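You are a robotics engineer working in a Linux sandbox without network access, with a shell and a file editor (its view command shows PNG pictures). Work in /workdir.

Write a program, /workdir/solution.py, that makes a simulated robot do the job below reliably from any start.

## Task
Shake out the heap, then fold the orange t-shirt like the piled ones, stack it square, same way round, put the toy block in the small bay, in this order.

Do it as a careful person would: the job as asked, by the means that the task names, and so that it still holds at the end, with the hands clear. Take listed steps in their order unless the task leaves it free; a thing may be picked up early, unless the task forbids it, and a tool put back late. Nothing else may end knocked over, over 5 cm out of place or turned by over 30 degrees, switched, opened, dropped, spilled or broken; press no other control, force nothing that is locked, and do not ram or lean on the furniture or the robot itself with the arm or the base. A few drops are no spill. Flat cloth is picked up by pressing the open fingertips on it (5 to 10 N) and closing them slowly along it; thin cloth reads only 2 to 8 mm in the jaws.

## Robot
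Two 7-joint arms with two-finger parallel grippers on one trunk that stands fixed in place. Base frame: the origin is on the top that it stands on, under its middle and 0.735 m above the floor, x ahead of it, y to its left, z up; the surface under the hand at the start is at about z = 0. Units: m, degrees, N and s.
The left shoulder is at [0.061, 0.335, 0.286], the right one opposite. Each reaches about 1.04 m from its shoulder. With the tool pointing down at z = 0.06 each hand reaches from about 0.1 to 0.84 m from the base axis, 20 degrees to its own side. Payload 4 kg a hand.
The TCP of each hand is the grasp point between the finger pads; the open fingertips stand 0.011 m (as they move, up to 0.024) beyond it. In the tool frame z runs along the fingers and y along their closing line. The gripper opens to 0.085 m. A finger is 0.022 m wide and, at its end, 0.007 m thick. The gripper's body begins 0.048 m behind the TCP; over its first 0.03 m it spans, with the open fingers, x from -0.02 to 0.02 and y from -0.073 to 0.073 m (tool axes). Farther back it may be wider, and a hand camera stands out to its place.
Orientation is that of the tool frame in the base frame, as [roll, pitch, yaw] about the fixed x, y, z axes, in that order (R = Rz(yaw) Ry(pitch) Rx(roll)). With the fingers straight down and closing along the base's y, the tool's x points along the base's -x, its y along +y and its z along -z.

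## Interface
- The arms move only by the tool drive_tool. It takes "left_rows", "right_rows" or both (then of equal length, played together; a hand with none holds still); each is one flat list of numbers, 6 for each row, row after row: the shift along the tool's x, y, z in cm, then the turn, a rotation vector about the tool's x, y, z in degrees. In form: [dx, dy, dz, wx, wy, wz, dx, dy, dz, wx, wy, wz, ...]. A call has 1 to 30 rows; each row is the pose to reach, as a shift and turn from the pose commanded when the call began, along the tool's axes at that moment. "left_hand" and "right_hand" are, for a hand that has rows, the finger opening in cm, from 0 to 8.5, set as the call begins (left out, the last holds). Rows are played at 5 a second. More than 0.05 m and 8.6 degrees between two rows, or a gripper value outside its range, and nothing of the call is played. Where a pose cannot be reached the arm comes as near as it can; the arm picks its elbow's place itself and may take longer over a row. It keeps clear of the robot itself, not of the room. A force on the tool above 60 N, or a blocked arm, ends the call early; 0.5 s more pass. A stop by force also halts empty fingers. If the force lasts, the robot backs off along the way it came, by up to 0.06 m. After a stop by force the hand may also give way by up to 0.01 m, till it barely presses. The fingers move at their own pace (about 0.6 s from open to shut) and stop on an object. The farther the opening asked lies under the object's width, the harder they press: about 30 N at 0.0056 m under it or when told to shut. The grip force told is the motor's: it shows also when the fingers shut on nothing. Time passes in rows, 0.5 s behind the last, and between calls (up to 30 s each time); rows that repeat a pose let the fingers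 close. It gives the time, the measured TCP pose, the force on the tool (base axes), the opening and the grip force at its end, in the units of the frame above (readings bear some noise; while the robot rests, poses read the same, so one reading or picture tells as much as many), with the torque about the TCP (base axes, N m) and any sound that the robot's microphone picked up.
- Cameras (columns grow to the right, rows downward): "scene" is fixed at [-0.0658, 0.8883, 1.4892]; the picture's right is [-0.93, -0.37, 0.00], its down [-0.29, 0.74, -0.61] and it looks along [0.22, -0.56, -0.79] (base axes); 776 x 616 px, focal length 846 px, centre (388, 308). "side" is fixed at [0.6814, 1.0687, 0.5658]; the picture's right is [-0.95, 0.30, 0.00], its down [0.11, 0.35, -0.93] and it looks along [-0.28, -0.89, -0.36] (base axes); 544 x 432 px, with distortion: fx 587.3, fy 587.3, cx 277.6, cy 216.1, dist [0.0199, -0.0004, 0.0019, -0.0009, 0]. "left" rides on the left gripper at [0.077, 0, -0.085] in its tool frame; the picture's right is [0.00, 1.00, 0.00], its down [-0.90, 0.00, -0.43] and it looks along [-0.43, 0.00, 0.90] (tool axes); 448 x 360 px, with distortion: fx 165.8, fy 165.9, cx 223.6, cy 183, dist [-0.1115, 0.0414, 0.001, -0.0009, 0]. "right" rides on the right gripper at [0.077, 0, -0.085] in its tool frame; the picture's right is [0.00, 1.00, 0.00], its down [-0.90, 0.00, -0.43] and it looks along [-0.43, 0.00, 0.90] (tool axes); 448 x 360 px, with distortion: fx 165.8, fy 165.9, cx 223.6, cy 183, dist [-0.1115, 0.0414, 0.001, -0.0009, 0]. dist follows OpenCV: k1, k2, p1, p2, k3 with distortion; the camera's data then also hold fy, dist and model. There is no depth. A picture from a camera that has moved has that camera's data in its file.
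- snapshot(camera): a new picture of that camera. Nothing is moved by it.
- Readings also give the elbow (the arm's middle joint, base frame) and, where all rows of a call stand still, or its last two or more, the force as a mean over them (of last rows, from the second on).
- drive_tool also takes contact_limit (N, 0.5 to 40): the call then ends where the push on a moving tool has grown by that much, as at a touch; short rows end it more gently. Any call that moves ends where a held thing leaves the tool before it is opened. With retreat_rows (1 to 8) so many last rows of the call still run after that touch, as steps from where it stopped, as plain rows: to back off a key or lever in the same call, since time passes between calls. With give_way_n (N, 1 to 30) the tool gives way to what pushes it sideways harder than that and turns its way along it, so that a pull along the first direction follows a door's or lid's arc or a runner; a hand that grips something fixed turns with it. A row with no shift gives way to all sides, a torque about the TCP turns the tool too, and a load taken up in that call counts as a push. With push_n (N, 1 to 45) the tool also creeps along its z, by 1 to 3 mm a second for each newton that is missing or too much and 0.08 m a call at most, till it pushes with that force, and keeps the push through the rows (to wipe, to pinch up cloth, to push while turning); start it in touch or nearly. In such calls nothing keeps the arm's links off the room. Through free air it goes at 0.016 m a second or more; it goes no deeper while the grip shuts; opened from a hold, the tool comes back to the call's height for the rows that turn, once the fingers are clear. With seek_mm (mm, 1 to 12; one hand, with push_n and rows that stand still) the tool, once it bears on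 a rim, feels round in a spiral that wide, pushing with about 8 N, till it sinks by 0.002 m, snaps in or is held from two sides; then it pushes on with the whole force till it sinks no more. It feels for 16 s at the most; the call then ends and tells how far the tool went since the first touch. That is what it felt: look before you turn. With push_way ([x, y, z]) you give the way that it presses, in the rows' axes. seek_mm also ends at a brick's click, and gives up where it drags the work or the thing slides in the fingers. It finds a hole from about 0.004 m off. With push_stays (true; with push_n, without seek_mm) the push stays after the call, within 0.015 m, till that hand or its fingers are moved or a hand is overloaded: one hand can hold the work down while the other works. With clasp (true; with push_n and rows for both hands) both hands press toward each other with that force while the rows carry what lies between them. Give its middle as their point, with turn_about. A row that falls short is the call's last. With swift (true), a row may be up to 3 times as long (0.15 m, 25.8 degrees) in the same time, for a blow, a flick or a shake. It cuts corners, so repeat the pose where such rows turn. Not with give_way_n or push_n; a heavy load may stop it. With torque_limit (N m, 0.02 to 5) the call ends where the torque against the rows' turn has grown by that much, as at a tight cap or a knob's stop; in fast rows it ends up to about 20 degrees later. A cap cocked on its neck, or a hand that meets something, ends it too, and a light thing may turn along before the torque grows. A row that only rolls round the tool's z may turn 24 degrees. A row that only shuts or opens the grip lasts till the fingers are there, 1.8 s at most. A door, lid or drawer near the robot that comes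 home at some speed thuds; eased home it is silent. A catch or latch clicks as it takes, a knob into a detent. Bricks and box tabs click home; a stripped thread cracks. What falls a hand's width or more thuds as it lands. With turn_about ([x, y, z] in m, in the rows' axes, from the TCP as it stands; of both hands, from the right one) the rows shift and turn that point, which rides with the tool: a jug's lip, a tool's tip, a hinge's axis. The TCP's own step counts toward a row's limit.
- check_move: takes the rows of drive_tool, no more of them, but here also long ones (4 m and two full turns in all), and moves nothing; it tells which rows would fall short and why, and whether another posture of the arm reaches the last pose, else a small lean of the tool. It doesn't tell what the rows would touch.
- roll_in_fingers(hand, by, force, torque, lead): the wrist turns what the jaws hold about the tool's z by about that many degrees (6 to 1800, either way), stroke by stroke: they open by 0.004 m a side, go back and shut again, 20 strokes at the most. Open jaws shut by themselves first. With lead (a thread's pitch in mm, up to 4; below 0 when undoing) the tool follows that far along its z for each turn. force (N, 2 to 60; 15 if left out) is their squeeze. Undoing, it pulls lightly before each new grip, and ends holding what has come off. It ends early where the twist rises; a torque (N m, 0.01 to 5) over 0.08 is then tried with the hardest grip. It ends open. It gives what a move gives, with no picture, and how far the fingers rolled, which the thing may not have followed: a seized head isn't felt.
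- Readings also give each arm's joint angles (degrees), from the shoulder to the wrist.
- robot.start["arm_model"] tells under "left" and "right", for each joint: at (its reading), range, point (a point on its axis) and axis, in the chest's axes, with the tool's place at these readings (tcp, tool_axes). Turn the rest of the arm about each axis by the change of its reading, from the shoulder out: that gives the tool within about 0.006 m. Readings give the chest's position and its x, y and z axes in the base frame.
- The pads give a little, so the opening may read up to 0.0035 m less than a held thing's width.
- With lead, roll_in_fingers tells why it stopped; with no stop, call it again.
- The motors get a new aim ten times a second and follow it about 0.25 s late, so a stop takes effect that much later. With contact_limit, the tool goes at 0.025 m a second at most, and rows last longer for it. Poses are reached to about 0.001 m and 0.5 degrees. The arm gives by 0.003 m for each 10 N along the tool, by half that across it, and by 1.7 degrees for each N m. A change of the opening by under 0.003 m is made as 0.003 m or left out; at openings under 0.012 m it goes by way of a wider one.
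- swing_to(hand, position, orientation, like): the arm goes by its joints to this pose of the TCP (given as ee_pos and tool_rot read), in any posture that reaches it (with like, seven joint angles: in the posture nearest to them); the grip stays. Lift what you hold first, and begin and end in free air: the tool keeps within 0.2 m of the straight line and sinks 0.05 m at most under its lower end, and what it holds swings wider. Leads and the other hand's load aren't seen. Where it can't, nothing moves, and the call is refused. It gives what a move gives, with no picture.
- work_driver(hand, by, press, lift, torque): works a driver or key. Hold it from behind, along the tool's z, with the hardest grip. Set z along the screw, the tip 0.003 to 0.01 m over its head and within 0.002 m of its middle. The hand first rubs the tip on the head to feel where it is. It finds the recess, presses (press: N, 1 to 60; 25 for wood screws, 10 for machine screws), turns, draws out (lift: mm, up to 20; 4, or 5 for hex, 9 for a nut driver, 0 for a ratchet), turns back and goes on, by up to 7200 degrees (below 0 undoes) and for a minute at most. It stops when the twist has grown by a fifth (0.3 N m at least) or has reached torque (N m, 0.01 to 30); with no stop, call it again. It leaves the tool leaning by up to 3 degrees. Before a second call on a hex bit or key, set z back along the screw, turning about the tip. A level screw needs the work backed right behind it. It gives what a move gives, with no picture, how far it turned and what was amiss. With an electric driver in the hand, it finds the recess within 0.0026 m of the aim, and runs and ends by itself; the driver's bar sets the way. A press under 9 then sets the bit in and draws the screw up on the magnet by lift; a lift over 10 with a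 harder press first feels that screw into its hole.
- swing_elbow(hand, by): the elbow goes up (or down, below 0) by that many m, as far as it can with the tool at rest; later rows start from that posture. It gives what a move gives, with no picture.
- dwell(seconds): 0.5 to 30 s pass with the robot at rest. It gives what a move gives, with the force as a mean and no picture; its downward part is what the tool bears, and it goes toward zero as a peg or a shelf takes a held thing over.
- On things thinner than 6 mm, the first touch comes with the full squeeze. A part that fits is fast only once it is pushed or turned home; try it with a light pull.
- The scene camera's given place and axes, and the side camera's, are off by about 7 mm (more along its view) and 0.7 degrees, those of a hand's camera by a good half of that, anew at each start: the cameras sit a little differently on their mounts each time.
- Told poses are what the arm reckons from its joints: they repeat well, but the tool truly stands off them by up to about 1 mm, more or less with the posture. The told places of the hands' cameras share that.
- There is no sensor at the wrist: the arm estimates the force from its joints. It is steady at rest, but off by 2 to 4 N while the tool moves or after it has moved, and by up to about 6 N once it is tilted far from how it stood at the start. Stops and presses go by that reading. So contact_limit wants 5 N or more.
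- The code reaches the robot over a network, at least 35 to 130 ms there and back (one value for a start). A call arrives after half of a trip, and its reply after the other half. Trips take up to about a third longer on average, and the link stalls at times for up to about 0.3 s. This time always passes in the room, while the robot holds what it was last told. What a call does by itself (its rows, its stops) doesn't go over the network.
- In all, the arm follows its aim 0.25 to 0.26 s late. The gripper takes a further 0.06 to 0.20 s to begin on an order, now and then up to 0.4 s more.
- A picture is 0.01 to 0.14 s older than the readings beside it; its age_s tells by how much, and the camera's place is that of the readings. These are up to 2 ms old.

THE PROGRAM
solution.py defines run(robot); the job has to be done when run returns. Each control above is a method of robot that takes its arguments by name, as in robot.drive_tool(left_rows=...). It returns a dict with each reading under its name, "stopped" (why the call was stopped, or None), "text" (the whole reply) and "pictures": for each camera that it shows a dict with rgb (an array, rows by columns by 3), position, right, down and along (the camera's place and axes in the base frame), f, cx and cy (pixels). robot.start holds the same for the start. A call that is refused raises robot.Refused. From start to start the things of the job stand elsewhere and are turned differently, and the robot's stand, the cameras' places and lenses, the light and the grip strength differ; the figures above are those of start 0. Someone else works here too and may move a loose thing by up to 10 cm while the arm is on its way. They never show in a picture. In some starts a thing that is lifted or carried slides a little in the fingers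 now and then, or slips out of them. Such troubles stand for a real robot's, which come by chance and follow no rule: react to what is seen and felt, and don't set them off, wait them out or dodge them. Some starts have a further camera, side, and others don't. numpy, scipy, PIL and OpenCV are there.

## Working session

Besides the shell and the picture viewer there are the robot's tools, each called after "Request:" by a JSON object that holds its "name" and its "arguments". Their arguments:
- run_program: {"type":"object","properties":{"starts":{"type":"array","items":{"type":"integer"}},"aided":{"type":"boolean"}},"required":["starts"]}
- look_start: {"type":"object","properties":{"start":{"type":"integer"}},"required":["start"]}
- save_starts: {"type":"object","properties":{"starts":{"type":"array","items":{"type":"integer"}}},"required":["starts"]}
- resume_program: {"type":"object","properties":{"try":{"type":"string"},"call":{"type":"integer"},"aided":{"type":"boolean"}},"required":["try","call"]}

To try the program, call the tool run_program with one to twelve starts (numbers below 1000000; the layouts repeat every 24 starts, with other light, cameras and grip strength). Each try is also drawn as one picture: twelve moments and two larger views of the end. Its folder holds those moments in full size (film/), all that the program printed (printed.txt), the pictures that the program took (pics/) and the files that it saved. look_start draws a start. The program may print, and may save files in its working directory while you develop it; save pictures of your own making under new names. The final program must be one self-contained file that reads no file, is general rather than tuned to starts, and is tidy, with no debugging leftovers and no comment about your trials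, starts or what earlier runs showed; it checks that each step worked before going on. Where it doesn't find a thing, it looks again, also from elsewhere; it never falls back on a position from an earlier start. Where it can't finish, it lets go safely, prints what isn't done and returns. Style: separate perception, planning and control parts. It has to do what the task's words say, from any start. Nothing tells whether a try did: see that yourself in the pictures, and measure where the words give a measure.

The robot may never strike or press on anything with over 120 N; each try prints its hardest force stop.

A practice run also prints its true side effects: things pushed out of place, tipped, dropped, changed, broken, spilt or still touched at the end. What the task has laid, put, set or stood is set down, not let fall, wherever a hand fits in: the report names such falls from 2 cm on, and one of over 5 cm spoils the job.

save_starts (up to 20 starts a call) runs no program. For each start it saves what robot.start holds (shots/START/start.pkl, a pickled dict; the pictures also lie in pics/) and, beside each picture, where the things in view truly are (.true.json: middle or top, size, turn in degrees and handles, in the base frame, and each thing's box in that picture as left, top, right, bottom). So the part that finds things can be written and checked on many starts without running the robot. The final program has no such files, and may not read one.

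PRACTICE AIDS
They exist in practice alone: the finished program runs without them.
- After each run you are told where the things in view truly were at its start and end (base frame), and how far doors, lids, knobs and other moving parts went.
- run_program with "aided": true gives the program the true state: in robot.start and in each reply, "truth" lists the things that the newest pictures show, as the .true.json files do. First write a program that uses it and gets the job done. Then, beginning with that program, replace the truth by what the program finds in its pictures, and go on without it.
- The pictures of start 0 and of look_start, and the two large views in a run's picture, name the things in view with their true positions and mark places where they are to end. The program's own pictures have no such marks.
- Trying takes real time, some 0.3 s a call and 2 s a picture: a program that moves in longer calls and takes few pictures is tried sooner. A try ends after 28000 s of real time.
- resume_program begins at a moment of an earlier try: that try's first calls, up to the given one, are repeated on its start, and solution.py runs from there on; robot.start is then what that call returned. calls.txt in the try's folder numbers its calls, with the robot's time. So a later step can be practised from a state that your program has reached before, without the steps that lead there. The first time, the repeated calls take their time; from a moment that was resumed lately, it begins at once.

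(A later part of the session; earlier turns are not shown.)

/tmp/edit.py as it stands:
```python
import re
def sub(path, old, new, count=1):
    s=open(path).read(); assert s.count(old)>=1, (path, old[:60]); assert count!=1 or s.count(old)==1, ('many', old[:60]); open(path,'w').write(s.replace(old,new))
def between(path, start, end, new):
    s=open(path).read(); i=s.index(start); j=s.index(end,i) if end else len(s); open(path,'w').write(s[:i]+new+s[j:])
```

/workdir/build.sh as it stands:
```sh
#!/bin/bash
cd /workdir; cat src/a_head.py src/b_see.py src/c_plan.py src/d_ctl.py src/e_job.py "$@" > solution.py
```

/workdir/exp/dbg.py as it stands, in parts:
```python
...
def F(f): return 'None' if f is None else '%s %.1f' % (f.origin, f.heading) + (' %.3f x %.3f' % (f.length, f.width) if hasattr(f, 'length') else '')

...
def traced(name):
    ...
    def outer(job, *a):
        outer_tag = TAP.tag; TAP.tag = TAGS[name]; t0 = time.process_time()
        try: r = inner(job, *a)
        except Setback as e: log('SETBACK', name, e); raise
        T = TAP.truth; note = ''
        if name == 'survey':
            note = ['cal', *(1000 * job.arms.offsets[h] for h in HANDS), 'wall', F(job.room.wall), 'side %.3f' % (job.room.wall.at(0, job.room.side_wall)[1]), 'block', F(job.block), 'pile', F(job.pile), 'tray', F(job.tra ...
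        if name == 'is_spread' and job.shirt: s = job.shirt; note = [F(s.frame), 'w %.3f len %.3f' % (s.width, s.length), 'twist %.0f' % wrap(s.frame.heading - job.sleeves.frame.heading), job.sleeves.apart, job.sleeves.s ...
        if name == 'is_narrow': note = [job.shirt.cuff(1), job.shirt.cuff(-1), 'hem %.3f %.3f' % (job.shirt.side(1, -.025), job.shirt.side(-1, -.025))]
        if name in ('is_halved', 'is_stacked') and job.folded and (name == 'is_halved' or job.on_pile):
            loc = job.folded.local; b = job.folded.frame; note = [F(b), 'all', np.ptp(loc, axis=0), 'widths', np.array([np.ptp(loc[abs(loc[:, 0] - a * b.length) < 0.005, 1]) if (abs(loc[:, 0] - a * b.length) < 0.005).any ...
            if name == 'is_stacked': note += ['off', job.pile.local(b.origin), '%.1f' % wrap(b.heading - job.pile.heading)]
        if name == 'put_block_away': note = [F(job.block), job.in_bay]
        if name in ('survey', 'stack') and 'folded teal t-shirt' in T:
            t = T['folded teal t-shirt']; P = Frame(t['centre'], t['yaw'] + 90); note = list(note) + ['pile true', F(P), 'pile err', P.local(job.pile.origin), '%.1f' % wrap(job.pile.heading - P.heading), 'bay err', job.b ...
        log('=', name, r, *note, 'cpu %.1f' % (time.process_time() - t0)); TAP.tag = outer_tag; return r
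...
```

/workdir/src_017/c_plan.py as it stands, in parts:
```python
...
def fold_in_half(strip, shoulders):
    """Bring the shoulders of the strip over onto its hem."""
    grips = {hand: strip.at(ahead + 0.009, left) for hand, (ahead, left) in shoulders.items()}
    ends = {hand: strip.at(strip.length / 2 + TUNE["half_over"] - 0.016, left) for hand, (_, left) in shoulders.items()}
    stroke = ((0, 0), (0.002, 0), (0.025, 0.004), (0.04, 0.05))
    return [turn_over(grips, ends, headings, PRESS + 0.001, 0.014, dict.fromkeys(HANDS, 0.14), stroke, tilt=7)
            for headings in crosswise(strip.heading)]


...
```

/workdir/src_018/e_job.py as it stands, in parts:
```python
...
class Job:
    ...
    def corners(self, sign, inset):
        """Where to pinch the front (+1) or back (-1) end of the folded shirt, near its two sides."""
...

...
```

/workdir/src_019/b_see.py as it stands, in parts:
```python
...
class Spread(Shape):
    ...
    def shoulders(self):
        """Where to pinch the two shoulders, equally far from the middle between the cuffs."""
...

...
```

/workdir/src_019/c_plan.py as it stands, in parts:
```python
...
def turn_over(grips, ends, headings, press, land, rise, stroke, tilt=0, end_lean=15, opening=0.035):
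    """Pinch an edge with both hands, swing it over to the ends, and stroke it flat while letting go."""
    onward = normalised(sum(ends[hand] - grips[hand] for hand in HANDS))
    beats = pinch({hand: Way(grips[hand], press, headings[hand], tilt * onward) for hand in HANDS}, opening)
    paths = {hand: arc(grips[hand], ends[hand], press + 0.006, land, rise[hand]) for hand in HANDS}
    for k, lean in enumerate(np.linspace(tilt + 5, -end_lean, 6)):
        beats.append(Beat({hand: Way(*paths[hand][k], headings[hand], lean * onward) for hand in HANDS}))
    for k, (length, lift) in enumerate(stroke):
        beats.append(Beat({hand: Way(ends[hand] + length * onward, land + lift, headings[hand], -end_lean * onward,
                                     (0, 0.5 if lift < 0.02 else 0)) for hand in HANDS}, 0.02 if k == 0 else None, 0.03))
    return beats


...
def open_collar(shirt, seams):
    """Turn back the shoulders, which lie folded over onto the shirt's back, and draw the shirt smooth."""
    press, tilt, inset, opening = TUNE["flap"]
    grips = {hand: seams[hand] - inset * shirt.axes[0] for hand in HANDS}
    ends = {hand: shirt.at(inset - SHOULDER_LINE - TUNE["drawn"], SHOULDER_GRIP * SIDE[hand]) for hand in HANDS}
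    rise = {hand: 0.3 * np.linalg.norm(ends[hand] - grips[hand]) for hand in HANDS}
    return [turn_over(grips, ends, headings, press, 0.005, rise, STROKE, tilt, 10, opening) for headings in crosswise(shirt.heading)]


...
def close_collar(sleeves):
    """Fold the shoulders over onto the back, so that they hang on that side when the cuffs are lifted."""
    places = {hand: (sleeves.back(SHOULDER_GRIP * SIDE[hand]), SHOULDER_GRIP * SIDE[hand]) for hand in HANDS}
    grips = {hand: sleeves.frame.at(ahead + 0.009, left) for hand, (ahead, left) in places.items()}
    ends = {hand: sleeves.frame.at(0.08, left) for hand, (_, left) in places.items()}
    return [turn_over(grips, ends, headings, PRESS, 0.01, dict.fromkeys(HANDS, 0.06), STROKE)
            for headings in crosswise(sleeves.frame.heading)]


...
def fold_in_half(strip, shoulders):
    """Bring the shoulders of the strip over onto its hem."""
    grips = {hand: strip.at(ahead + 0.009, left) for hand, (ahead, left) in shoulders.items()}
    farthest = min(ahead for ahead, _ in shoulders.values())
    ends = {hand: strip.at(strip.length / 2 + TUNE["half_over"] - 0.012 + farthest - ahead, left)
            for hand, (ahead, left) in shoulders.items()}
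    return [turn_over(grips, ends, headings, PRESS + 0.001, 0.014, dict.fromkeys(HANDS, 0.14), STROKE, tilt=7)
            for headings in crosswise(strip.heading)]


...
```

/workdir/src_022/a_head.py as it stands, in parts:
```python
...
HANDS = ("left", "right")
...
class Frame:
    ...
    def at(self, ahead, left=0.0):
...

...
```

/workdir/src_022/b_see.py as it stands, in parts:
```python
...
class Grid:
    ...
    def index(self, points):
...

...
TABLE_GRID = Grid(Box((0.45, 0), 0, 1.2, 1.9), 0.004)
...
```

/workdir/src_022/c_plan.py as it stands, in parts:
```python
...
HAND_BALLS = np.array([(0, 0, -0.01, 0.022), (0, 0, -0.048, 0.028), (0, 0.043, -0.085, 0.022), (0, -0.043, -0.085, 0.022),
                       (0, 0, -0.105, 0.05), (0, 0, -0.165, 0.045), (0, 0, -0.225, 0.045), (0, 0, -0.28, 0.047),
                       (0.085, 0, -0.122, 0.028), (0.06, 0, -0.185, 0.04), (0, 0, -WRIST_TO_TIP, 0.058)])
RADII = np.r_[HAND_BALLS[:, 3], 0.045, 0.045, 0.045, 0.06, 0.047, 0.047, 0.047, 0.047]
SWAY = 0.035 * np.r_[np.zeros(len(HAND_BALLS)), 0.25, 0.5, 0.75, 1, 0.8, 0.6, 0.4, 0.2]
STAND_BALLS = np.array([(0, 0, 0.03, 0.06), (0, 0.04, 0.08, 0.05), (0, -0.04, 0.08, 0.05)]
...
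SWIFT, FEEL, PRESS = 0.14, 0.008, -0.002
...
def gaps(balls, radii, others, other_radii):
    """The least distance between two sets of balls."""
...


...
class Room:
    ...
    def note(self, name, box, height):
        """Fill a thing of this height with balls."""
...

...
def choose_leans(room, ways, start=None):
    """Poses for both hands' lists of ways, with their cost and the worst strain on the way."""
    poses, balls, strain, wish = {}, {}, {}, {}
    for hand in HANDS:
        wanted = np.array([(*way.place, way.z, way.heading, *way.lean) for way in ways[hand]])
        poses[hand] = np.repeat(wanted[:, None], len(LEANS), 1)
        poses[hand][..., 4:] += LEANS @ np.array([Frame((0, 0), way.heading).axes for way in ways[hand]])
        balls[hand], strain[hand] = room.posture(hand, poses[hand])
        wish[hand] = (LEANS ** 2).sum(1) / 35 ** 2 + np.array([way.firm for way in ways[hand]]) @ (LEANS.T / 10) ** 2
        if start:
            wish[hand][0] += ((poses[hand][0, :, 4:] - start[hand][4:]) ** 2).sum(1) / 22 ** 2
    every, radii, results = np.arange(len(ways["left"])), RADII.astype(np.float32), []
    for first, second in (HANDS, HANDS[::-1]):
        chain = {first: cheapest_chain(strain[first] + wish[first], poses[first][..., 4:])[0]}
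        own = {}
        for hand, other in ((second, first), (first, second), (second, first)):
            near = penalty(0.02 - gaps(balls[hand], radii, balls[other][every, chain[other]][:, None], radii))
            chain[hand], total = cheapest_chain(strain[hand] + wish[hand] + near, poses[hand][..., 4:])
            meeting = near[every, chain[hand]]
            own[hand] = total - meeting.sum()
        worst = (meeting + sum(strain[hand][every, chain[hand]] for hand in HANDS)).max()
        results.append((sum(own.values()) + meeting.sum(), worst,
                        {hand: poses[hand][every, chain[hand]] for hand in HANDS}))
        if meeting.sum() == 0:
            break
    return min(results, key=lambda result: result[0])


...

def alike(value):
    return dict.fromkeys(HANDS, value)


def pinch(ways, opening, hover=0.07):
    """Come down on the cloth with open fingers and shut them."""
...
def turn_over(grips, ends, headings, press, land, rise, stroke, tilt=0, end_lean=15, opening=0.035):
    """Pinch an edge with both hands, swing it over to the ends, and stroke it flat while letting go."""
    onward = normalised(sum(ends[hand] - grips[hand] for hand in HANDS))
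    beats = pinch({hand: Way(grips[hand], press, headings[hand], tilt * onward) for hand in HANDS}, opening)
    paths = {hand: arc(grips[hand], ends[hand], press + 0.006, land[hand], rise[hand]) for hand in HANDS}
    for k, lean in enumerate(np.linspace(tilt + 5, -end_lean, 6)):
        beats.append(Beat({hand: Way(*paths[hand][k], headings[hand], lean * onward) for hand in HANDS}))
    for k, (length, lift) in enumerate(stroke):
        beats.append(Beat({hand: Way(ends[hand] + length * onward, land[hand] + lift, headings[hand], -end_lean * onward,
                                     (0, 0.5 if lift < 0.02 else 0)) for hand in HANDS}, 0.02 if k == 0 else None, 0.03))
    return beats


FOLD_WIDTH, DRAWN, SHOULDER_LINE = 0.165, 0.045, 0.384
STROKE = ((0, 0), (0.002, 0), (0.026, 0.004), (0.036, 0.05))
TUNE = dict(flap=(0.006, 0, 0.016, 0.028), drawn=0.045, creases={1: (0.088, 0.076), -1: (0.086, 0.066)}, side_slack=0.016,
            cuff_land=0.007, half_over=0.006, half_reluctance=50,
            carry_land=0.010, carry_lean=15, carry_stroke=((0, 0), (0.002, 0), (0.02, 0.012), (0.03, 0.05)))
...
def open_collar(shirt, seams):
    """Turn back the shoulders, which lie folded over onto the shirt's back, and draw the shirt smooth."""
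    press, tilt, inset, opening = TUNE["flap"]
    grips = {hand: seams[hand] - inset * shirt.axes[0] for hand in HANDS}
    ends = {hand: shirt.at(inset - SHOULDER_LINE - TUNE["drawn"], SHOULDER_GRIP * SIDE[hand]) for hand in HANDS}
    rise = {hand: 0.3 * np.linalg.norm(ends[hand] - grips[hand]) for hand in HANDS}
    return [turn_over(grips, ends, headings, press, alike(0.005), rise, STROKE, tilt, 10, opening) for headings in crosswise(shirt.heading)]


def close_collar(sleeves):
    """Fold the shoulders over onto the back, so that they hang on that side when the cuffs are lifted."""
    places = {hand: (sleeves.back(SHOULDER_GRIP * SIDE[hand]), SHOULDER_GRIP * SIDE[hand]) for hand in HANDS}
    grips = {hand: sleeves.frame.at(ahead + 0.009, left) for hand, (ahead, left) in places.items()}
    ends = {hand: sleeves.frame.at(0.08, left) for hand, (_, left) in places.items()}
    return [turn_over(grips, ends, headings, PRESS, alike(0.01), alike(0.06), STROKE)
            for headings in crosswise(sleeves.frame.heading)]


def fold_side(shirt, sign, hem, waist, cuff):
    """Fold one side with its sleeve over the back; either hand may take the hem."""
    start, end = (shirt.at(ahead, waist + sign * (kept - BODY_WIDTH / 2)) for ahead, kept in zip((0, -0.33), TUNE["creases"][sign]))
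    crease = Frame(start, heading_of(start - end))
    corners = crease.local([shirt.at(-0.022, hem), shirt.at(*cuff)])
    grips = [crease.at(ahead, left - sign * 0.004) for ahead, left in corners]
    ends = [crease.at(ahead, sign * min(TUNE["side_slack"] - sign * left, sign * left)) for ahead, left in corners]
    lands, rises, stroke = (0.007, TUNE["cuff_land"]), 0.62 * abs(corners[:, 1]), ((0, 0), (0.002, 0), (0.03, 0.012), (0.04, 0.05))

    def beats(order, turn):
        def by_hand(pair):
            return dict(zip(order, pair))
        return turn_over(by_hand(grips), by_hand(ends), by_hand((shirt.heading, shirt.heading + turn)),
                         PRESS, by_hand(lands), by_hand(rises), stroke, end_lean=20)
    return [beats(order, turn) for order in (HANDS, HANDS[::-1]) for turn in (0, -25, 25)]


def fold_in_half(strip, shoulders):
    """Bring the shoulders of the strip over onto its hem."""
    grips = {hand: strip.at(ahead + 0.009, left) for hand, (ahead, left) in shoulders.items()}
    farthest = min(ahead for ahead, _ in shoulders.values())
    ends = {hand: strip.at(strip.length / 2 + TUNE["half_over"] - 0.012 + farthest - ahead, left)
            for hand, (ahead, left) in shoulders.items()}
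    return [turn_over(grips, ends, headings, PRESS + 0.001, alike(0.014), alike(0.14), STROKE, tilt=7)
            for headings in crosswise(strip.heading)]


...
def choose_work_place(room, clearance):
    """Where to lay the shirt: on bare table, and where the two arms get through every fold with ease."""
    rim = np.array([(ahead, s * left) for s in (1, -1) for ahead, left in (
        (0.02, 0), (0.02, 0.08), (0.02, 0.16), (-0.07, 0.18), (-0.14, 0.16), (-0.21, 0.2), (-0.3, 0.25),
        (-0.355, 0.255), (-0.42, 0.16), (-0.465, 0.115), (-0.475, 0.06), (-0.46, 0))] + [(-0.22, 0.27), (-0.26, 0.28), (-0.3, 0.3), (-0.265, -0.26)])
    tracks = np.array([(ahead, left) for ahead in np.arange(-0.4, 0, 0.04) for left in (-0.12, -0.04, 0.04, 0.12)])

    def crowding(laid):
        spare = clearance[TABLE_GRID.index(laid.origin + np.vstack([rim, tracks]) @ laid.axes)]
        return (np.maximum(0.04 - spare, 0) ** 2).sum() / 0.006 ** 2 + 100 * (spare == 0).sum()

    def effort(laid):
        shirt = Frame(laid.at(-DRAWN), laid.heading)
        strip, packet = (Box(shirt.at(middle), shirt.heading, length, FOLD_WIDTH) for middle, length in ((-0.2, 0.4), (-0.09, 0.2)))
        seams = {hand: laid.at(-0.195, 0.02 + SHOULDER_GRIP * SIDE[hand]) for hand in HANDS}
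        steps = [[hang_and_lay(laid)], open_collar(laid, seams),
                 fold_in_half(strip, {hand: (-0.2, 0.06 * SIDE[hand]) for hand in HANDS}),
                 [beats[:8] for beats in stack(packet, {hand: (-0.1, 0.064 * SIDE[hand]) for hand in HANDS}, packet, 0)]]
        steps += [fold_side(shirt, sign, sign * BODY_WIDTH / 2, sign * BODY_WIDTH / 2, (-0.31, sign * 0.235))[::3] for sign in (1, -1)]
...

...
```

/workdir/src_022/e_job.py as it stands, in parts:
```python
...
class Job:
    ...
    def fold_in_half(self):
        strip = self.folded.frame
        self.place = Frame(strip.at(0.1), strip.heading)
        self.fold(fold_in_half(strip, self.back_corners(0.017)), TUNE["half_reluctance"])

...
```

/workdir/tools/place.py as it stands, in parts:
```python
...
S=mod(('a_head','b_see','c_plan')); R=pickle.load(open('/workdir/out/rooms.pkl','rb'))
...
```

View /workdir/out/a.png

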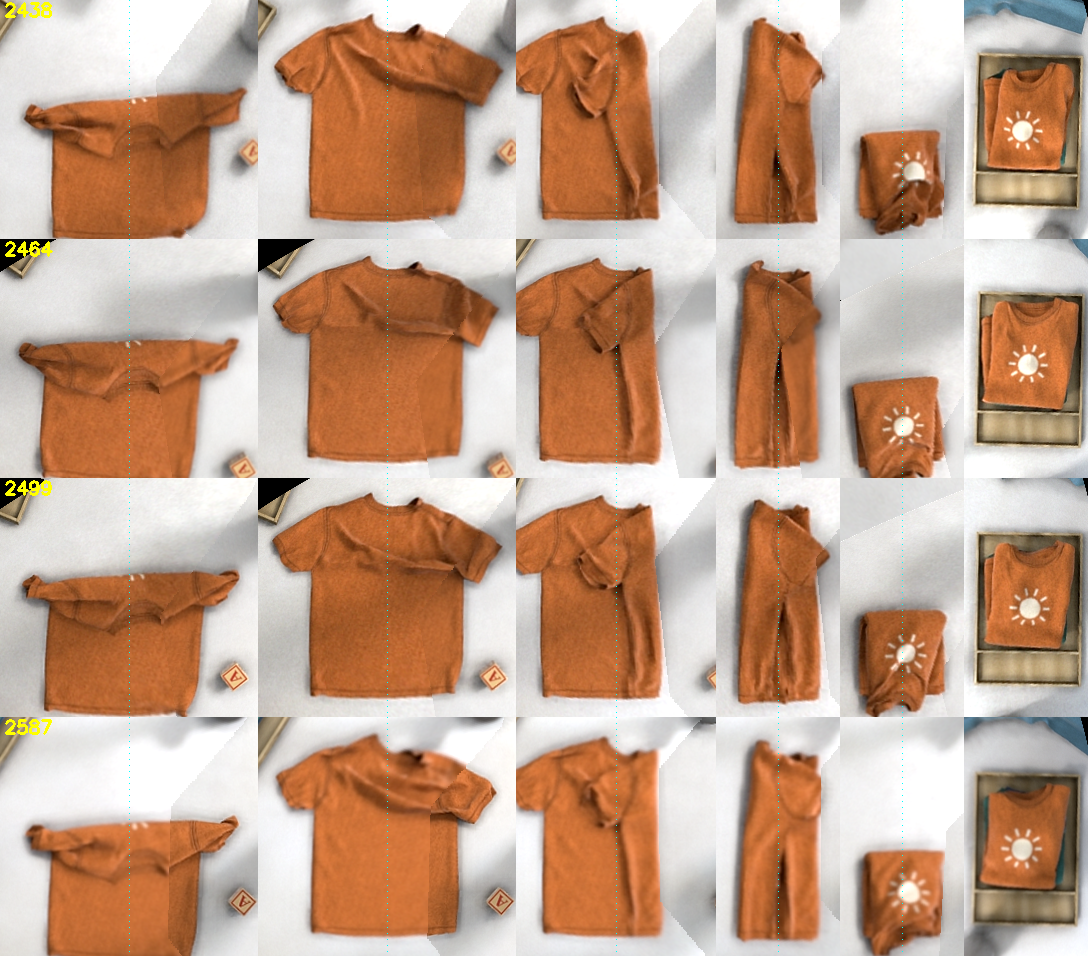

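```bash
cd /workdir && python -m tools.crease 017; python -m tools.collar 017 022 | tail -36; awk '/^side strain/{c++} c>=1' runs/022_start2351/log.txt | head -90 | cut -c1-330
```

```text
1465 |  86 -22 w23  86  +0 w20 mid  74 |  86 -22 w27  78  -3 w23 mid  75
1490 |  87  -4 w23  85  -3 w28 mid  81 |  68  -1 w28  77  -1 w23 mid  75
1516 | 106 -10 w23  88  -4 w26 mid  94 |  63  -6 w26  78  -2 w23 mid  66
1542 |  86 -26 w19  86  -4 w33 mid  69 |  91 -15 w19  81  -1 w22 mid  86
1568 |  97  +1 w23  86  +7 w23 mid 100 |  64  -9 w32  77  -2 w23 mid  66
1618 |  97  -4 w23  89  -3 w23 mid  92 |  59  -9 w23  78 -15 w23 mid  61
1645 |  84  -7 w25  88  +2 w25 mid  84 |  75 -12 w25  75  -2 w21 mid  70
1671 | 109 -11 w27  90  +7 w23 mid 101 |  45  -9 w27  74  -8 w23 mid  52
1697 |  87  -3 w27  86  +0 w23 mid  84 |  68 -13 w27  81  +0 w23 mid  70
1724 |  84  -3 w23  89  -7 w23 mid  81 |  73  -4 w23  83  -7 w28 mid  75
1490    6    1    0    8    2    9    4    1  150  156  152  187  162   -3
1516  -27  -14    0   11    5   24   15   -1  156  163  150  183  164    3
1568    2   -6    0   -1   -1   29   21    7  164  171  165  209  172   -5
1618  -34  -18    0    3    4   23   15   11  142  153  147  203  171   -1
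1671  -12  -16    0    8    1   35   25   13  139  149  157  202  160   -7
1697    4    2    0    7    2   19    9   -1  147  154  160  192  160    1
1724    6    4    0    1    1    4    1   -1  143  150  152  204  163   -8
2311   15    2    0    8    2   10    6    5  124  140  162  187  161  -12
2362    4   -2    0    8    2    7    2    0  125  141  159  177  157   -7
2384   22   -2    0  -14    8   11    7   -0  134  149  151  150  154   -9
2422    7   -7    0  -16   -0   15   15   10  142  157  159  179  165  -19
2438    0    8    0    3    3    8   -3   -3  130  133  155  188  151   -9
2464   -8   -6    0    1    2    2    2    2  140  155  167  201  168  -10
2472    6   -2    0    4    2    6   -0   -1  132  148  163  188  159  -16
2499  -16   -6    0    2    3    7    4    3  130  147  161  184  156   -5
2525  -13   -7    0   11    5    9    3    1  135  145  157  173  153   -7
2557  -14   -4    0    3    1    8    0    1  133  144  162  165  158   -9
2587   -3    1    0    2    1   12    4   -1  131  145  160  156  152  -18
     col  sun neck cuff body  s33  s22  s05  w33  w22  w05 wtop wfold skew
mean   -2   -4    0    3    2   13    7    3  139  150  158  185  161   -7
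sd     14    7    0    7    2    9    7    4   10    8    5   16    6    6
0 [5] [-0.55  4.75] res 12.7
0 [5, 2] [-0.55  0.    4.75] res 12.7
0 [5, 3] [-0.49 -0.75  5.9 ] res 11.6
0 [5, 6] [-1.29  0.93  7.79] res 12.4
0 [5, 4] [-0.57 -0.82  6.91] res 12.5
0 [5, 2, 3, 4, 6] [-0.32  0.   -0.8  -0.86 -0.23  7.45] res 11.4
1 [6] [-0.66  1.17] res 4.9
1 [6, 2] [-0.66  0.    1.17] res 4.9
1 [6, 3] [-0.67 -0.15  1.63] res 4.8
1 [6, 4] [-0.69 -0.87  3.4 ] res 4.6
11 [8] [ 0.72 85.36] res 13.9
11 [8, 9] [  1.01  -0.38 101.49] res 13.9
11 [8, 9, 10] [ 1.36 -0.76  0.62 12.27] res 13.5
12 [9] [ 0.54 79.71] res 3.8
13 [5, 6, 7] [  0.48  -0.14  -0.45 -11.47] res 5.1
side strain 0 choices 6 clear 3
   #36 check_move 19 {} t None real 3 None
      check every row is in reach
     l 113:-12,-14 101:-12,-9 88:-12,-15 76:-15,-19 63:-13,-27 63:-13,-27 63:-13,-27 63:-13,-27 63:-13,-27* 63:-19,-26 63:-18,-13 63:-8,-5 63:-7,8 63:-10,11 63:-13,15 63:-13,15 63:-13,15 63:-13,15 63:-13,15
     r -35:15,23 -16:10,21 1:14,28 20:14,29 38:25,33 38:25,33 38:39,31 38:39,31 38:39,31* 38:22,37 38:19,41 38:15,44 38:45,23 38:34,21 38:24,32 38:24,32 38:24,32 38:24,32 38:31,25
     elbows_up False
   #37 drive_tool 7 {'left_hand': 3.5, 'right_hand': 3.5} t 72.5 real 3 None
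      l [0.2774, 0.407, 0.2334] [-0.4, 0.4, 0.3] w 0.0353 0.1 [ -6   6  23 117  -7  72 -66]
      r [0.4715, 0.3415, 0.2322] [0.9, 1.5, 1.1] w 0.0353 0.0 [ 52  56 -19  39  15  61 -74]
      off [-0.2 -0.4 -0.1] [ 0.6  0.  -0.1]
   #38 drive_tool 7 {'left_hand': 3.5, 'right_hand': 3.5} t 74.5 real 2 None
      l [0.1893, 0.4144, 0.1207] [-0.9, 0.1, 0.6] w 0.0353 0.0 [-28  22  23 134 -14  54  -8]
      r [0.4421, 0.4657, 0.1206] [0.0, 1.3, 1.0] w 0.0353 0.0 [ 62  70 -17  34  28  42 -48]
      off [-0.2 -0.6 -0.1] [ 0.6 -0.1  0.2]
   #39 drive_tool 7 {'left_hand': 3.5, 'right_hand': 3.5} t 76.5 real 9 None
      l [0.1682, 0.4167, 0.027] [-0.3, 1.8, 8.3] w 0.0353 1.5 [-41  40  15 138 -24  36  16]
      r [0.4297, 0.4965, 0.0252] [0.7, 0.9, 4.1] w 0.0353 0.8 [ 77  81   9  33  42  32 -70]
      off [-0.4 -0.4  2.7] [1.  0.6 3.3]
   #40 drive_tool 1 {'left_hand': 0, 'right_hand': 0} t 77.6 real 12 None
      l [0.1692, 0.4159, 0.0277] [2.2, 0.5, 12.3] w 0.0023 40.8 [-41  40  15 138 -24  36  15]
      r [0.4303, 0.4962, 0.0257] [2.3, 0.7, 5.1] w 0.003 40.7 [ 77  81   9  34  43  32 -70]
      off [ 0.6 -1.2  3.4] [1.6 0.3 3.8]
   #41 drive_tool 9 {} t 80.1 real 35 stopped in row 9 (left hand): the arm was blocked (arm near the other arm); the commanded pose is now the measured one
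      l [0.2631, 0.2962, 0.1319] [-0.6, -0.9, -0.5] w 0.0023 40.6 [ 15  10  16 137 -12  42 -53]
      r [0.4651, 0.4581, 0.0626] [-0.4, 2.3, 2.6] w 0.003 40.9 [ 52  71 -23  51  32  15 -40]
      ! ['left hand out of reach, approached as far as the arm can: row 9 (row 9: the arm would meet the other arm; short by 0.008 m and 1.0 degrees)', 'right hand out of reach, approached as far as the arm can: row 9 (row 9: the arm would meet the other arm; short by 0.001 m and 4.0 degrees)', 'stops so far: 1', 'stopped in row
SETBACK fold_side stopped in row 9 (left hand): the arm was blocked (arm near the other arm); the commanded pose is now the measured one
     l 63:-8,-5
     r 38:16,43
     elbows_up True
   #42 swing_to 0 {'hand': 'right', 'position': [0.4651, 0.4581, 0.0626], 'like': [60.86828543126764, 69.73357483941112, 0.0, 50.002064103907045, -23.778683629559076, 15.387782419110172, -1.906285656576756], 'orientation': [-151.7, -38.5, 28.50000000000002]} t 83.6 real 39 None
      l [0.2629, 0.2965, 0.1317] [-0.6, -1.0, -0.6] w 0.0023 40.6 [ 15  10  16 137 -12  42 -53]
      r [0.465, 0.4583, 0.0632] [-0.2, 2.3, 2.3] w 0.003 40.5 [ 60  69  -2  52 -21  14  -3]
      ! ['stops so far: 1']
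   #43 drive_tool 1 {} t 84.5 real 10 None
      l [0.2633, 0.2961, 0.1259] [0.0, -0.2, -0.2] w 0.0023 41.0 [ 14  11  16 137 -12  41 -52]
      r [0.465, 0.4583, 0.063] [-0.2, 2.3, 2.3] w 0.003 40.6 [ 60  69  -2  52 -21  14  -3]
      ! ['stops so far: 1']
      off [ 0.2 -0.1  0.3] [-0.1  0.2  0.4]
     ? 0:l.near 0.021
     l 63:-8,-5
     r 38:16,43
     elbows_up True
   #44 drive_tool 6 {'contact_limit': 8} t 86.9 real 26 None
      l [0.2625, 0.2969, 0.0796] [-0.8, -0.4, 0.4] w 0.0023 40.7 [ 11  20  12 141 -19  29 -45]
      r [0.4646, 0.4577, 0.0506] [-0.8, 2.4, 2.8] w 0.003 40.8 [ 60  70  -2  52 -21  13  -3]
      ! ['stops so far: 1']
      off [-0.6  0.7 -0.2] [-0.5 -0.4 -0.1]
   #45 drive_tool 5 {'contact_limit': 8} t 88.9 real 25 None
      l [0.2627, 0.2961, 0.0412] [-0.7, 0.5, 0.4] w 0.0023 40.9 [  6  28   6 143 -26  19 -39]
      r [0.4651, 0.4583, 0.0405] [0.9, 2.0, 1.8] w 0.003 40.5 [ 60  71  -3  51 -21  12  -2]
      ! ['stops so far: 1']
      off [-0.4 -0.1 -0.4] [ 0.   0.2 -0.4]
     ? 0:l.near 0.021
     l 63:-8,-5
     r 38:16,43
     elbows_up True
   #46 drive_tool 1 {'left_hand': 3.0, 'right_hand': 3.0} t 90.1 real 12 None
      l [0.2626, 0.2962, 0.0413] [-0.9, 0.2, 0.2] w 0.0304 0.1 [  6  28   6 143 -26  19 -39]
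      r [0.4652, 0.4582, 0.0402] [0.0, 3.2, 1.7] w 0.03 0.1 [ 59  71  -4  51 -20  12  -2]
      ! ['stops so far: 1']
      off [-0.5 -0.  -0.3] [ 0.1  0.1 -0.7]
     l 63:-8,-5
     r 38:16,43
     elbows_up True
   #47 drive_tool 3 {} t 91.4 real 10 None
      l [0.2631, 0.2961, 0.1458] [-0.5, -0.2, -1.1] w 0.0304 0.0 [ 16   8  17 136 -10  46 -55]
      r [0.4653, 0.4583, 0.1451] [-0.2, 3.0, 2.2] w 0.03 0.0 [ 61  63   2  50 -20  22  -7]
      ! ['stops so far: 1']
      off [ 0.  -0.1  0.2] [0.2 0.2 0.2]
s3 strain 0 choices 4 clear 4
     l 79:-15,-4 96:-12,-7 112:-17,-14 128:-17,-11
     r 16:11,34 -6:6,25 -28:5,24 -51:-3,20
     elbows_up True
   #48 drive_tool 8 {'left_hand': 2.0, 'right_hand': 2.0} t 94.4 real 8 None
      l [0.2899, 0.3361, 0.25] [-0.3, -0.1, -0.5] w 0.0205 0.0 [ 14   2  24 117  -6  73 -84]
      r [0.4596, 0.3233, 0.2486] [0.2, 1.2, 0.7] w 0.0201 0.1 [ 60  51  17  44 -27  64 -51]
      ! ['stops so far: 1']
      off [-0.1  0.5 -0.2] [-0.9  0.2 -0.3]
   #49 drive_tool 8 {'left_hand': 2.0, 'right_hand': 2.0} t 96.7 real 3 None
      l [0.318, 0.3763, 0.3546] [-2.2, 0.1, -0.5] w 0.0205 0.0 [  10    7   31   94   -8   99 -107]
      r [0.4553, 0.1838, 0.356] [-0.3, 2.0, 1.3] w 0.0201 0.1 [ 53  40  23  45 -33  88 -89]
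      ! ['stops so far: 1']
      off [0.3 0.3 0.3] [-0.6  0.2 -0.5]
  truth [0.377, 0.269, 0.007] [[0.473, 0.468, 0.021], [0.635, 0.299, 0.002], [0.435, 0.046, 0.014], [0.253, 0.289, 0.022]] [0.234, 0.18, 0.005] 0.75 0.052 [[0.473, 0.49, 0.002], [0.176, 0.251, 0.012], [0.413, 0.04, 0.004], [0.635, 0.299, 0.002]]
   #50 snap s3_left
   #51 snap s3_right
= is_narrow False [-0.29  0.12] [-0.306 -0.224] hem 0.102 -0.145 cpu 0.1
side strain 0 choices 6 clear 6
   #52 check_move 19 {} t None real 1 None
```

View /workdir/runs/022_start2422/film.png

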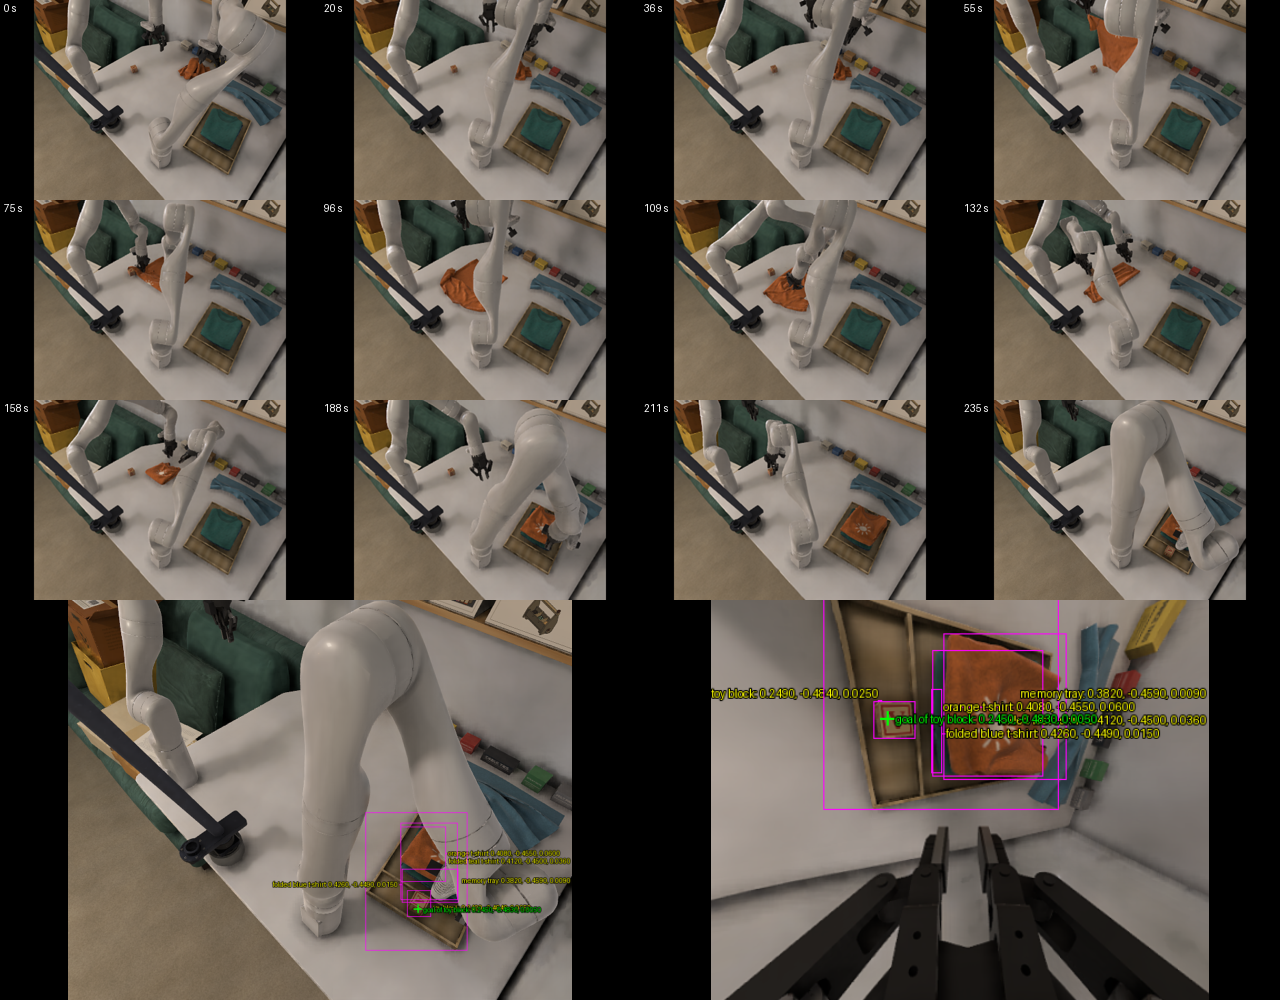

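```bash
cd /workdir && cat > /tmp/e2.py <<'EOF'
exec(open('/tmp/edit.py').read())
B,C,D,E='src/b_see.py','src/c_plan.py','src/d_ctl.py','src/e_job.py'
sub(C,'press + 0.006, land[hand], rise[hand])','press + 0.006, land, rise[hand])')
sub(C,'ends[hand] + length * onward, land[hand] + lift,','ends[hand] + length * onward, land + lift,')
sub(C,'press, alike(0.005), rise','press, 0.005, rise')
sub(C,'PRESS, alike(0.01), alike(0.06), STROKE)','PRESS, 0.01, dict.fromkeys(HANDS, 0.06), STROKE)')
sub(C,'PRESS + 0.001, alike(0.014), alike(0.14), STROKE','PRESS + 0.001, 0.014, dict.fromkeys(HANDS, 0.14), STROKE')
sub(C,'def alike(value):\n    return dict.fromkeys(HANDS, value)\n\n\n','')
sub(C,'''    lands, rises, stroke = (0.007, TUNE["cuff_land"]), 0.62 * abs(corners[:, 1]), ((0, 0), (0.002, 0), (0.03, 0.012), (0.04, 0.05))
''','')
sub(C,'PRESS, by_hand(lands), by_hand(rises), stroke, end_lean=20)','PRESS, 0.009, by_hand(0.62 * abs(corners[:, 1])), TUNE["side_stroke"], end_lean=20)')
sub(C,'creases={1: (0.088, 0.076), -1: (0.086, 0.066)}','creases={1: (0.095, 0.083), -1: (0.093, 0.069)}')
sub(C,'cuff_land=0.007, half_over=0.006, half_reluctance=50,','side_stroke=((0, 0), (0.002, 0), (0.03, 0.012), (0.04, 0.05)), half_over=0.008,')
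sub(E,', TUNE["half_reluctance"])',')')
between(C,'    farthest = min(ahead','    return [turn_over(grips, ends, headings, PRESS + 0.001','''    ends = {hand: strip.at(strip.length / 2 + TUNE["half_over"] - 0.016, left) for hand, (_, left) in shoulders.items()}
''')
sub(C,'SWAY = 0.035','BERTH = (RADII + 0.015 * (np.arange(len(RADII)) >= len(HAND_BALLS) - 1)).astype(np.float32)\nSWAY = 0.035')
sub(C,'every, radii, results = np.arange(len(ways["left"])), RADII.astype(np.float32), []','every, results = np.arange(len(ways["left"])), []')
sub(C,'gaps(balls[hand], radii, balls[other][every, chain[other]][:, None], radii)','gaps(balls[hand], BERTH, balls[other][every, chain[other]][:, None], BERTH)')
between(C,'    rim = np.array([(ahead, s * left)','    def effort(laid)','''    rim = np.array([(ahead, s * left) for s in (1, -1) for ahead, left in SHIRT_RIM] + list(HANDS_RIM))
    inside = np.array([(ahead, left) for ahead in np.arange(-0.42, 0, 0.04) for left in np.arange(-0.24, 0.25, 0.04)
                       if abs(left) < np.interp(-ahead, *(np.array(SHIRT_RIM[2:-1]) * (-1, 1)).T)])

    def crowding(laid):
        spare = clearance[TABLE_GRID.index(laid.origin + np.vstack([rim, inside]) @ laid.axes)]
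        return (np.maximum(0.04 - spare[:len(rim)], 0) ** 2).sum() / 0.006 ** 2 + 100 * (spare < 0.012).sum()

''')
sub(C,'STROKE = ((0, 0)','''SHIRT_RIM = ((0.02, 0), (0.02, 0.08), (0.02, 0.16), (-0.07, 0.18), (-0.14, 0.16), (-0.21, 0.2), (-0.3, 0.25),
             (-0.355, 0.255), (-0.42, 0.16), (-0.465, 0.115), (-0.475, 0.06), (-0.46, 0))
HANDS_RIM = ((-0.22, 0.27), (-0.26, 0.28), (-0.3, 0.3), (-0.265, -0.26))
STROKE = ((0, 0)''')
G='exp/dbg.py'
sub(G,"        if name == 'put_block_away'","        if name == 'stack' and 'folded teal t-shirt' not in T: note = ['pile true', F(job.pile)]\n        if name == 'put_block_away'")
EOF
python /tmp/e2.py && ./build.sh exp/dbg.py exp/vary0.py && cat tools/rooms.py tools/place.py | head -70
```

```text
"""python -m tools.rooms: cache of what the survey really saw, for each layout"""
from tools.s import *
import re,pickle
def nums(s): return np.array(s.split(),float)
def build():
    S=mod(); out={}
    for d in sorted(glob.glob('/workdir/runs/01[0-9]_start*'))+sorted(glob.glob('/workdir/runs/0[2-9]*_start*')):
        n=int(d.split('start')[-1])
        if not os.path.exists(d+'/log.txt'): continue
        L=[l for l in open(d+'/log.txt') if l.startswith('= survey')]
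        if not L or not os.path.exists(d+'/sv_left.pkl'): continue
        l=L[-1]; g=lambda k:re.search(k+r' \[(.*?)\] (\S+)(?: (\S+) x (\S+))?',l)
        rec={k:(nums(m[1]),float(m[2]),*([float(m[3]),float(m[4])] if m[3] else [])) for k in ('wall','block','pile','tray','laid') for m in [g(k)]}
        rec['dir']=d; rec['cal']=[nums(x)/1000 for x in re.search(r'cal \[(.*?)\] \[(.*?)\]',l).groups()] if ' cal ' in l else [np.zeros(3)]*2
        out[n%24]=rec
    for k,rec in out.items():
        d=rec['dir']; cal=dict(zip(('left','right'),rec['cal']))
        sv=[(os.path.basename(f),S.View(pk(f),0.02,cal[f[:-4].split('_')[-1]])) for f in sorted(glob.glob(d+'/sv*_left.pkl')+glob.glob(d+'/sv*_right.pkl'))]
        st=start(k); first=[S.View(st['pictures'][h],0.085) for h in ('left','right')]
        cloth=S.find_cloth([v for n,v in sv if n.startswith('sv_')],S.TABLE_GRID,0.005)
        rec['cloth']=cloth; rec['bare']=S.free_room(first+[v for n,v in sv],cloth|S.Box(*rec['block']).contains(S.TABLE_GRID.points),[]).astype(np.float16)
        rec['right']=np.array(st['right_ee_pos'][:2]); T=truth(k); rec['true_block']=T.get('toy block',{}).get('centre')
        print(k,d,[n for n,v in sv],rec['block'],rec['true_block'])
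    pickle.dump(out,open('/workdir/out/rooms.pkl','wb'))
if __name__=='__main__': build()
"""python -m tools.place [layouts]: the chosen work place in the rooms really seen, with and without the block"""
from tools.s import *
import pickle
S=mod(('a_head','b_see','c_plan')); R=pickle.load(open('/workdir/out/rooms.pkl','rb'))
def setup(k,block=True):
    r=R[k]; room=S.Room(S.Frame(*r['wall']),r['right']); pile,tray,blk=(S.Box(*r[n]) for n in ('pile','tray','block'))
    room.widen(pile.origin,0.16); room.widen(tray.corners(),0.045); room.note('pile',pile,S.PILE_TOP)
    if block: room.note('block',blk,S.BLOCK_SIZE)
    taken=r['bare']==0
    for b in [tray,S.Box((0,0),0,0.14,0.18)]+[S.Box(S.SHOULDER[h],0,0.1,0.1) for h in S.HANDS]+[blk]*block: taken=taken|b.contains(S.TABLE_GRID.points)
    return room,cv2.distanceTransform((~taken).astype(np.uint8),cv2.DIST_L2,5)*S.TABLE_GRID.cell,pile,blk
if __name__=='__main__':
  ims=[];lab=[]; G=S.choose_work_place.__globals__; real=G['key_cost']
  for k in (map(int,sys.argv[1:]) if sys.argv[1:] else sorted(R)):
    row=[k]
    for block in (True,False):
        room,cl,pile,blk=setup(k,block); got=[]
        G['key_cost']=lambda room,ch:(got.append((real(room,ch),ch[0][0].ways['left'].place)),got[-1][0])[1]
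        t=time.time(); laid=S.choose_work_place(room,cl); n=7
        first=S.hang_and_lay(laid)[0].ways['left'].place; i=next(i for i in range(0,len(got),n) if np.allclose(got[i][1],first))
        body=np.array([(a,b) for a in np.arange(-.46,.01,.02) for b in np.arange(-.25,.26,.02) if abs(b)<(.16 if a>-.22 or a<-.4 else .25)])
        row+=['|',laid.origin.round(2),round(laid.heading),np.rint([g[0] for g in got[i:i+n]]).astype(int),'clear %d'%(1000*cl[S.TABLE_GRID.index(laid.origin+body@laid.axes)].min())]
        if block: im=cv2.cvtColor(np.clip(cl*4000,0,200).astype(np.uint8),cv2.COLOR_GRAY2BGR)
        P=laid.origin+np.array([(0,.157),(-.29,.157),(-.35,.24),(-.466,.055),(-.466,-.055),(-.35,-.24),(-.29,-.157),(0,-.157)])@laid.axes
        cv2.polylines(im,[np.c_[S.TABLE_GRID.index(P)[::-1]].astype(np.int32)],True,(0,0,255) if block else (0,200,0),1)
    print(*row,'%.0fs'%(time.time()-t),flush=True); ims.append(np.ascontiguousarray(im[::-1,::-1][20:,40:420])); lab.append(str(k))
  cv2.imwrite('out/a.png',mont(ims,5,1.0,lab))
```

```bash
cd /workdir && python - <<'EOF'
exec(open('/tmp/edit.py').read())
sub('tools/place.py',"room.note('pile',pile,S.PILE_TOP)","room.note('pile',pile,S.PILE_TOP); room.note('tray',tray,S.TRAY_RIM)")
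sub('tools/place.py',"for block in (True,False):","for block in (True,):")
sub('tools/place.py',"n=7","n=6")
EOF
timeout 570 python -m tools.place
```

```text
0 | [0.59 0.16] 36 [13  3  6  1  1  1] clear 43 12s
1 | [0.62 0.22] 30 [15  2 10  1  2  2] clear 40 11s
2 | [0.55 0.09] 36 [16  5 10  1  1  1] clear 12 11s
3 | [0.62 0.34] 42 [24  2 25  1 10  2] clear 0 11s
4 | [0.61 0.3 ] 36 [18  3 16  1  7  2] clear 16 12s
5 | [0.62 0.22] 30 [14  2 10  1  2  2] clear 34 12s
6 | [0.59 0.12] 36 [12  3  6  1  1  1] clear 28 12s
7 | [0.48 0.27] 54 [98  6 30  6 52  8] clear 0 13s
8 | [0.57 0.18] 36 [22  3 10  1  1  1] clear 40 12s
9 | [0.61 0.19] 24 [12  3 11  1  2  2] clear 50 12s
10 | [0.58 0.4 ] 54 [45  2 28  2  3  2] clear 34 12s
11 | [0.59 0.22] 36 [14  3 10  1  3  1] clear 40 11s
12 | [ 0.6  -0.04] -30 [12  5  7  1  1  1] clear 16 11s
13 | [0.59 0.08] 36 [13  3  6  1  1  1] clear 16 12s
14 | [0.61 0.19] 24 [21  3 14  1  2  2] clear 11 12s
15 | [0.61 0.19] 24 [12  3 11  1  2  2] clear 50 12s
16 | [0.56 0.4 ] 54 [26  2 27  2 21  2] clear 0 12s
17 | [0.55 0.07] 36 [16  5 10  1  1  1] clear 12 13s
18 | [0.61 0.22] 36 [18  3  9  1  2  1] clear 12 13s
19 | [0.57 0.16] 36 [22  3 10  1  1  1] clear 40 12s
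20 | [0.59 0.12] 36 [11  3  6  1  1  1] clear 52 12s
21 | [0.61 0.18] 24 [10  3 11  1  2  2] clear 53 12s
22 | [0.59 0.12] 36 [13  3  6  1  1  1] clear 37 13s
23 | [0.59 0.42] 36 [24  8 31  3 83  7] clear 8 14s
```

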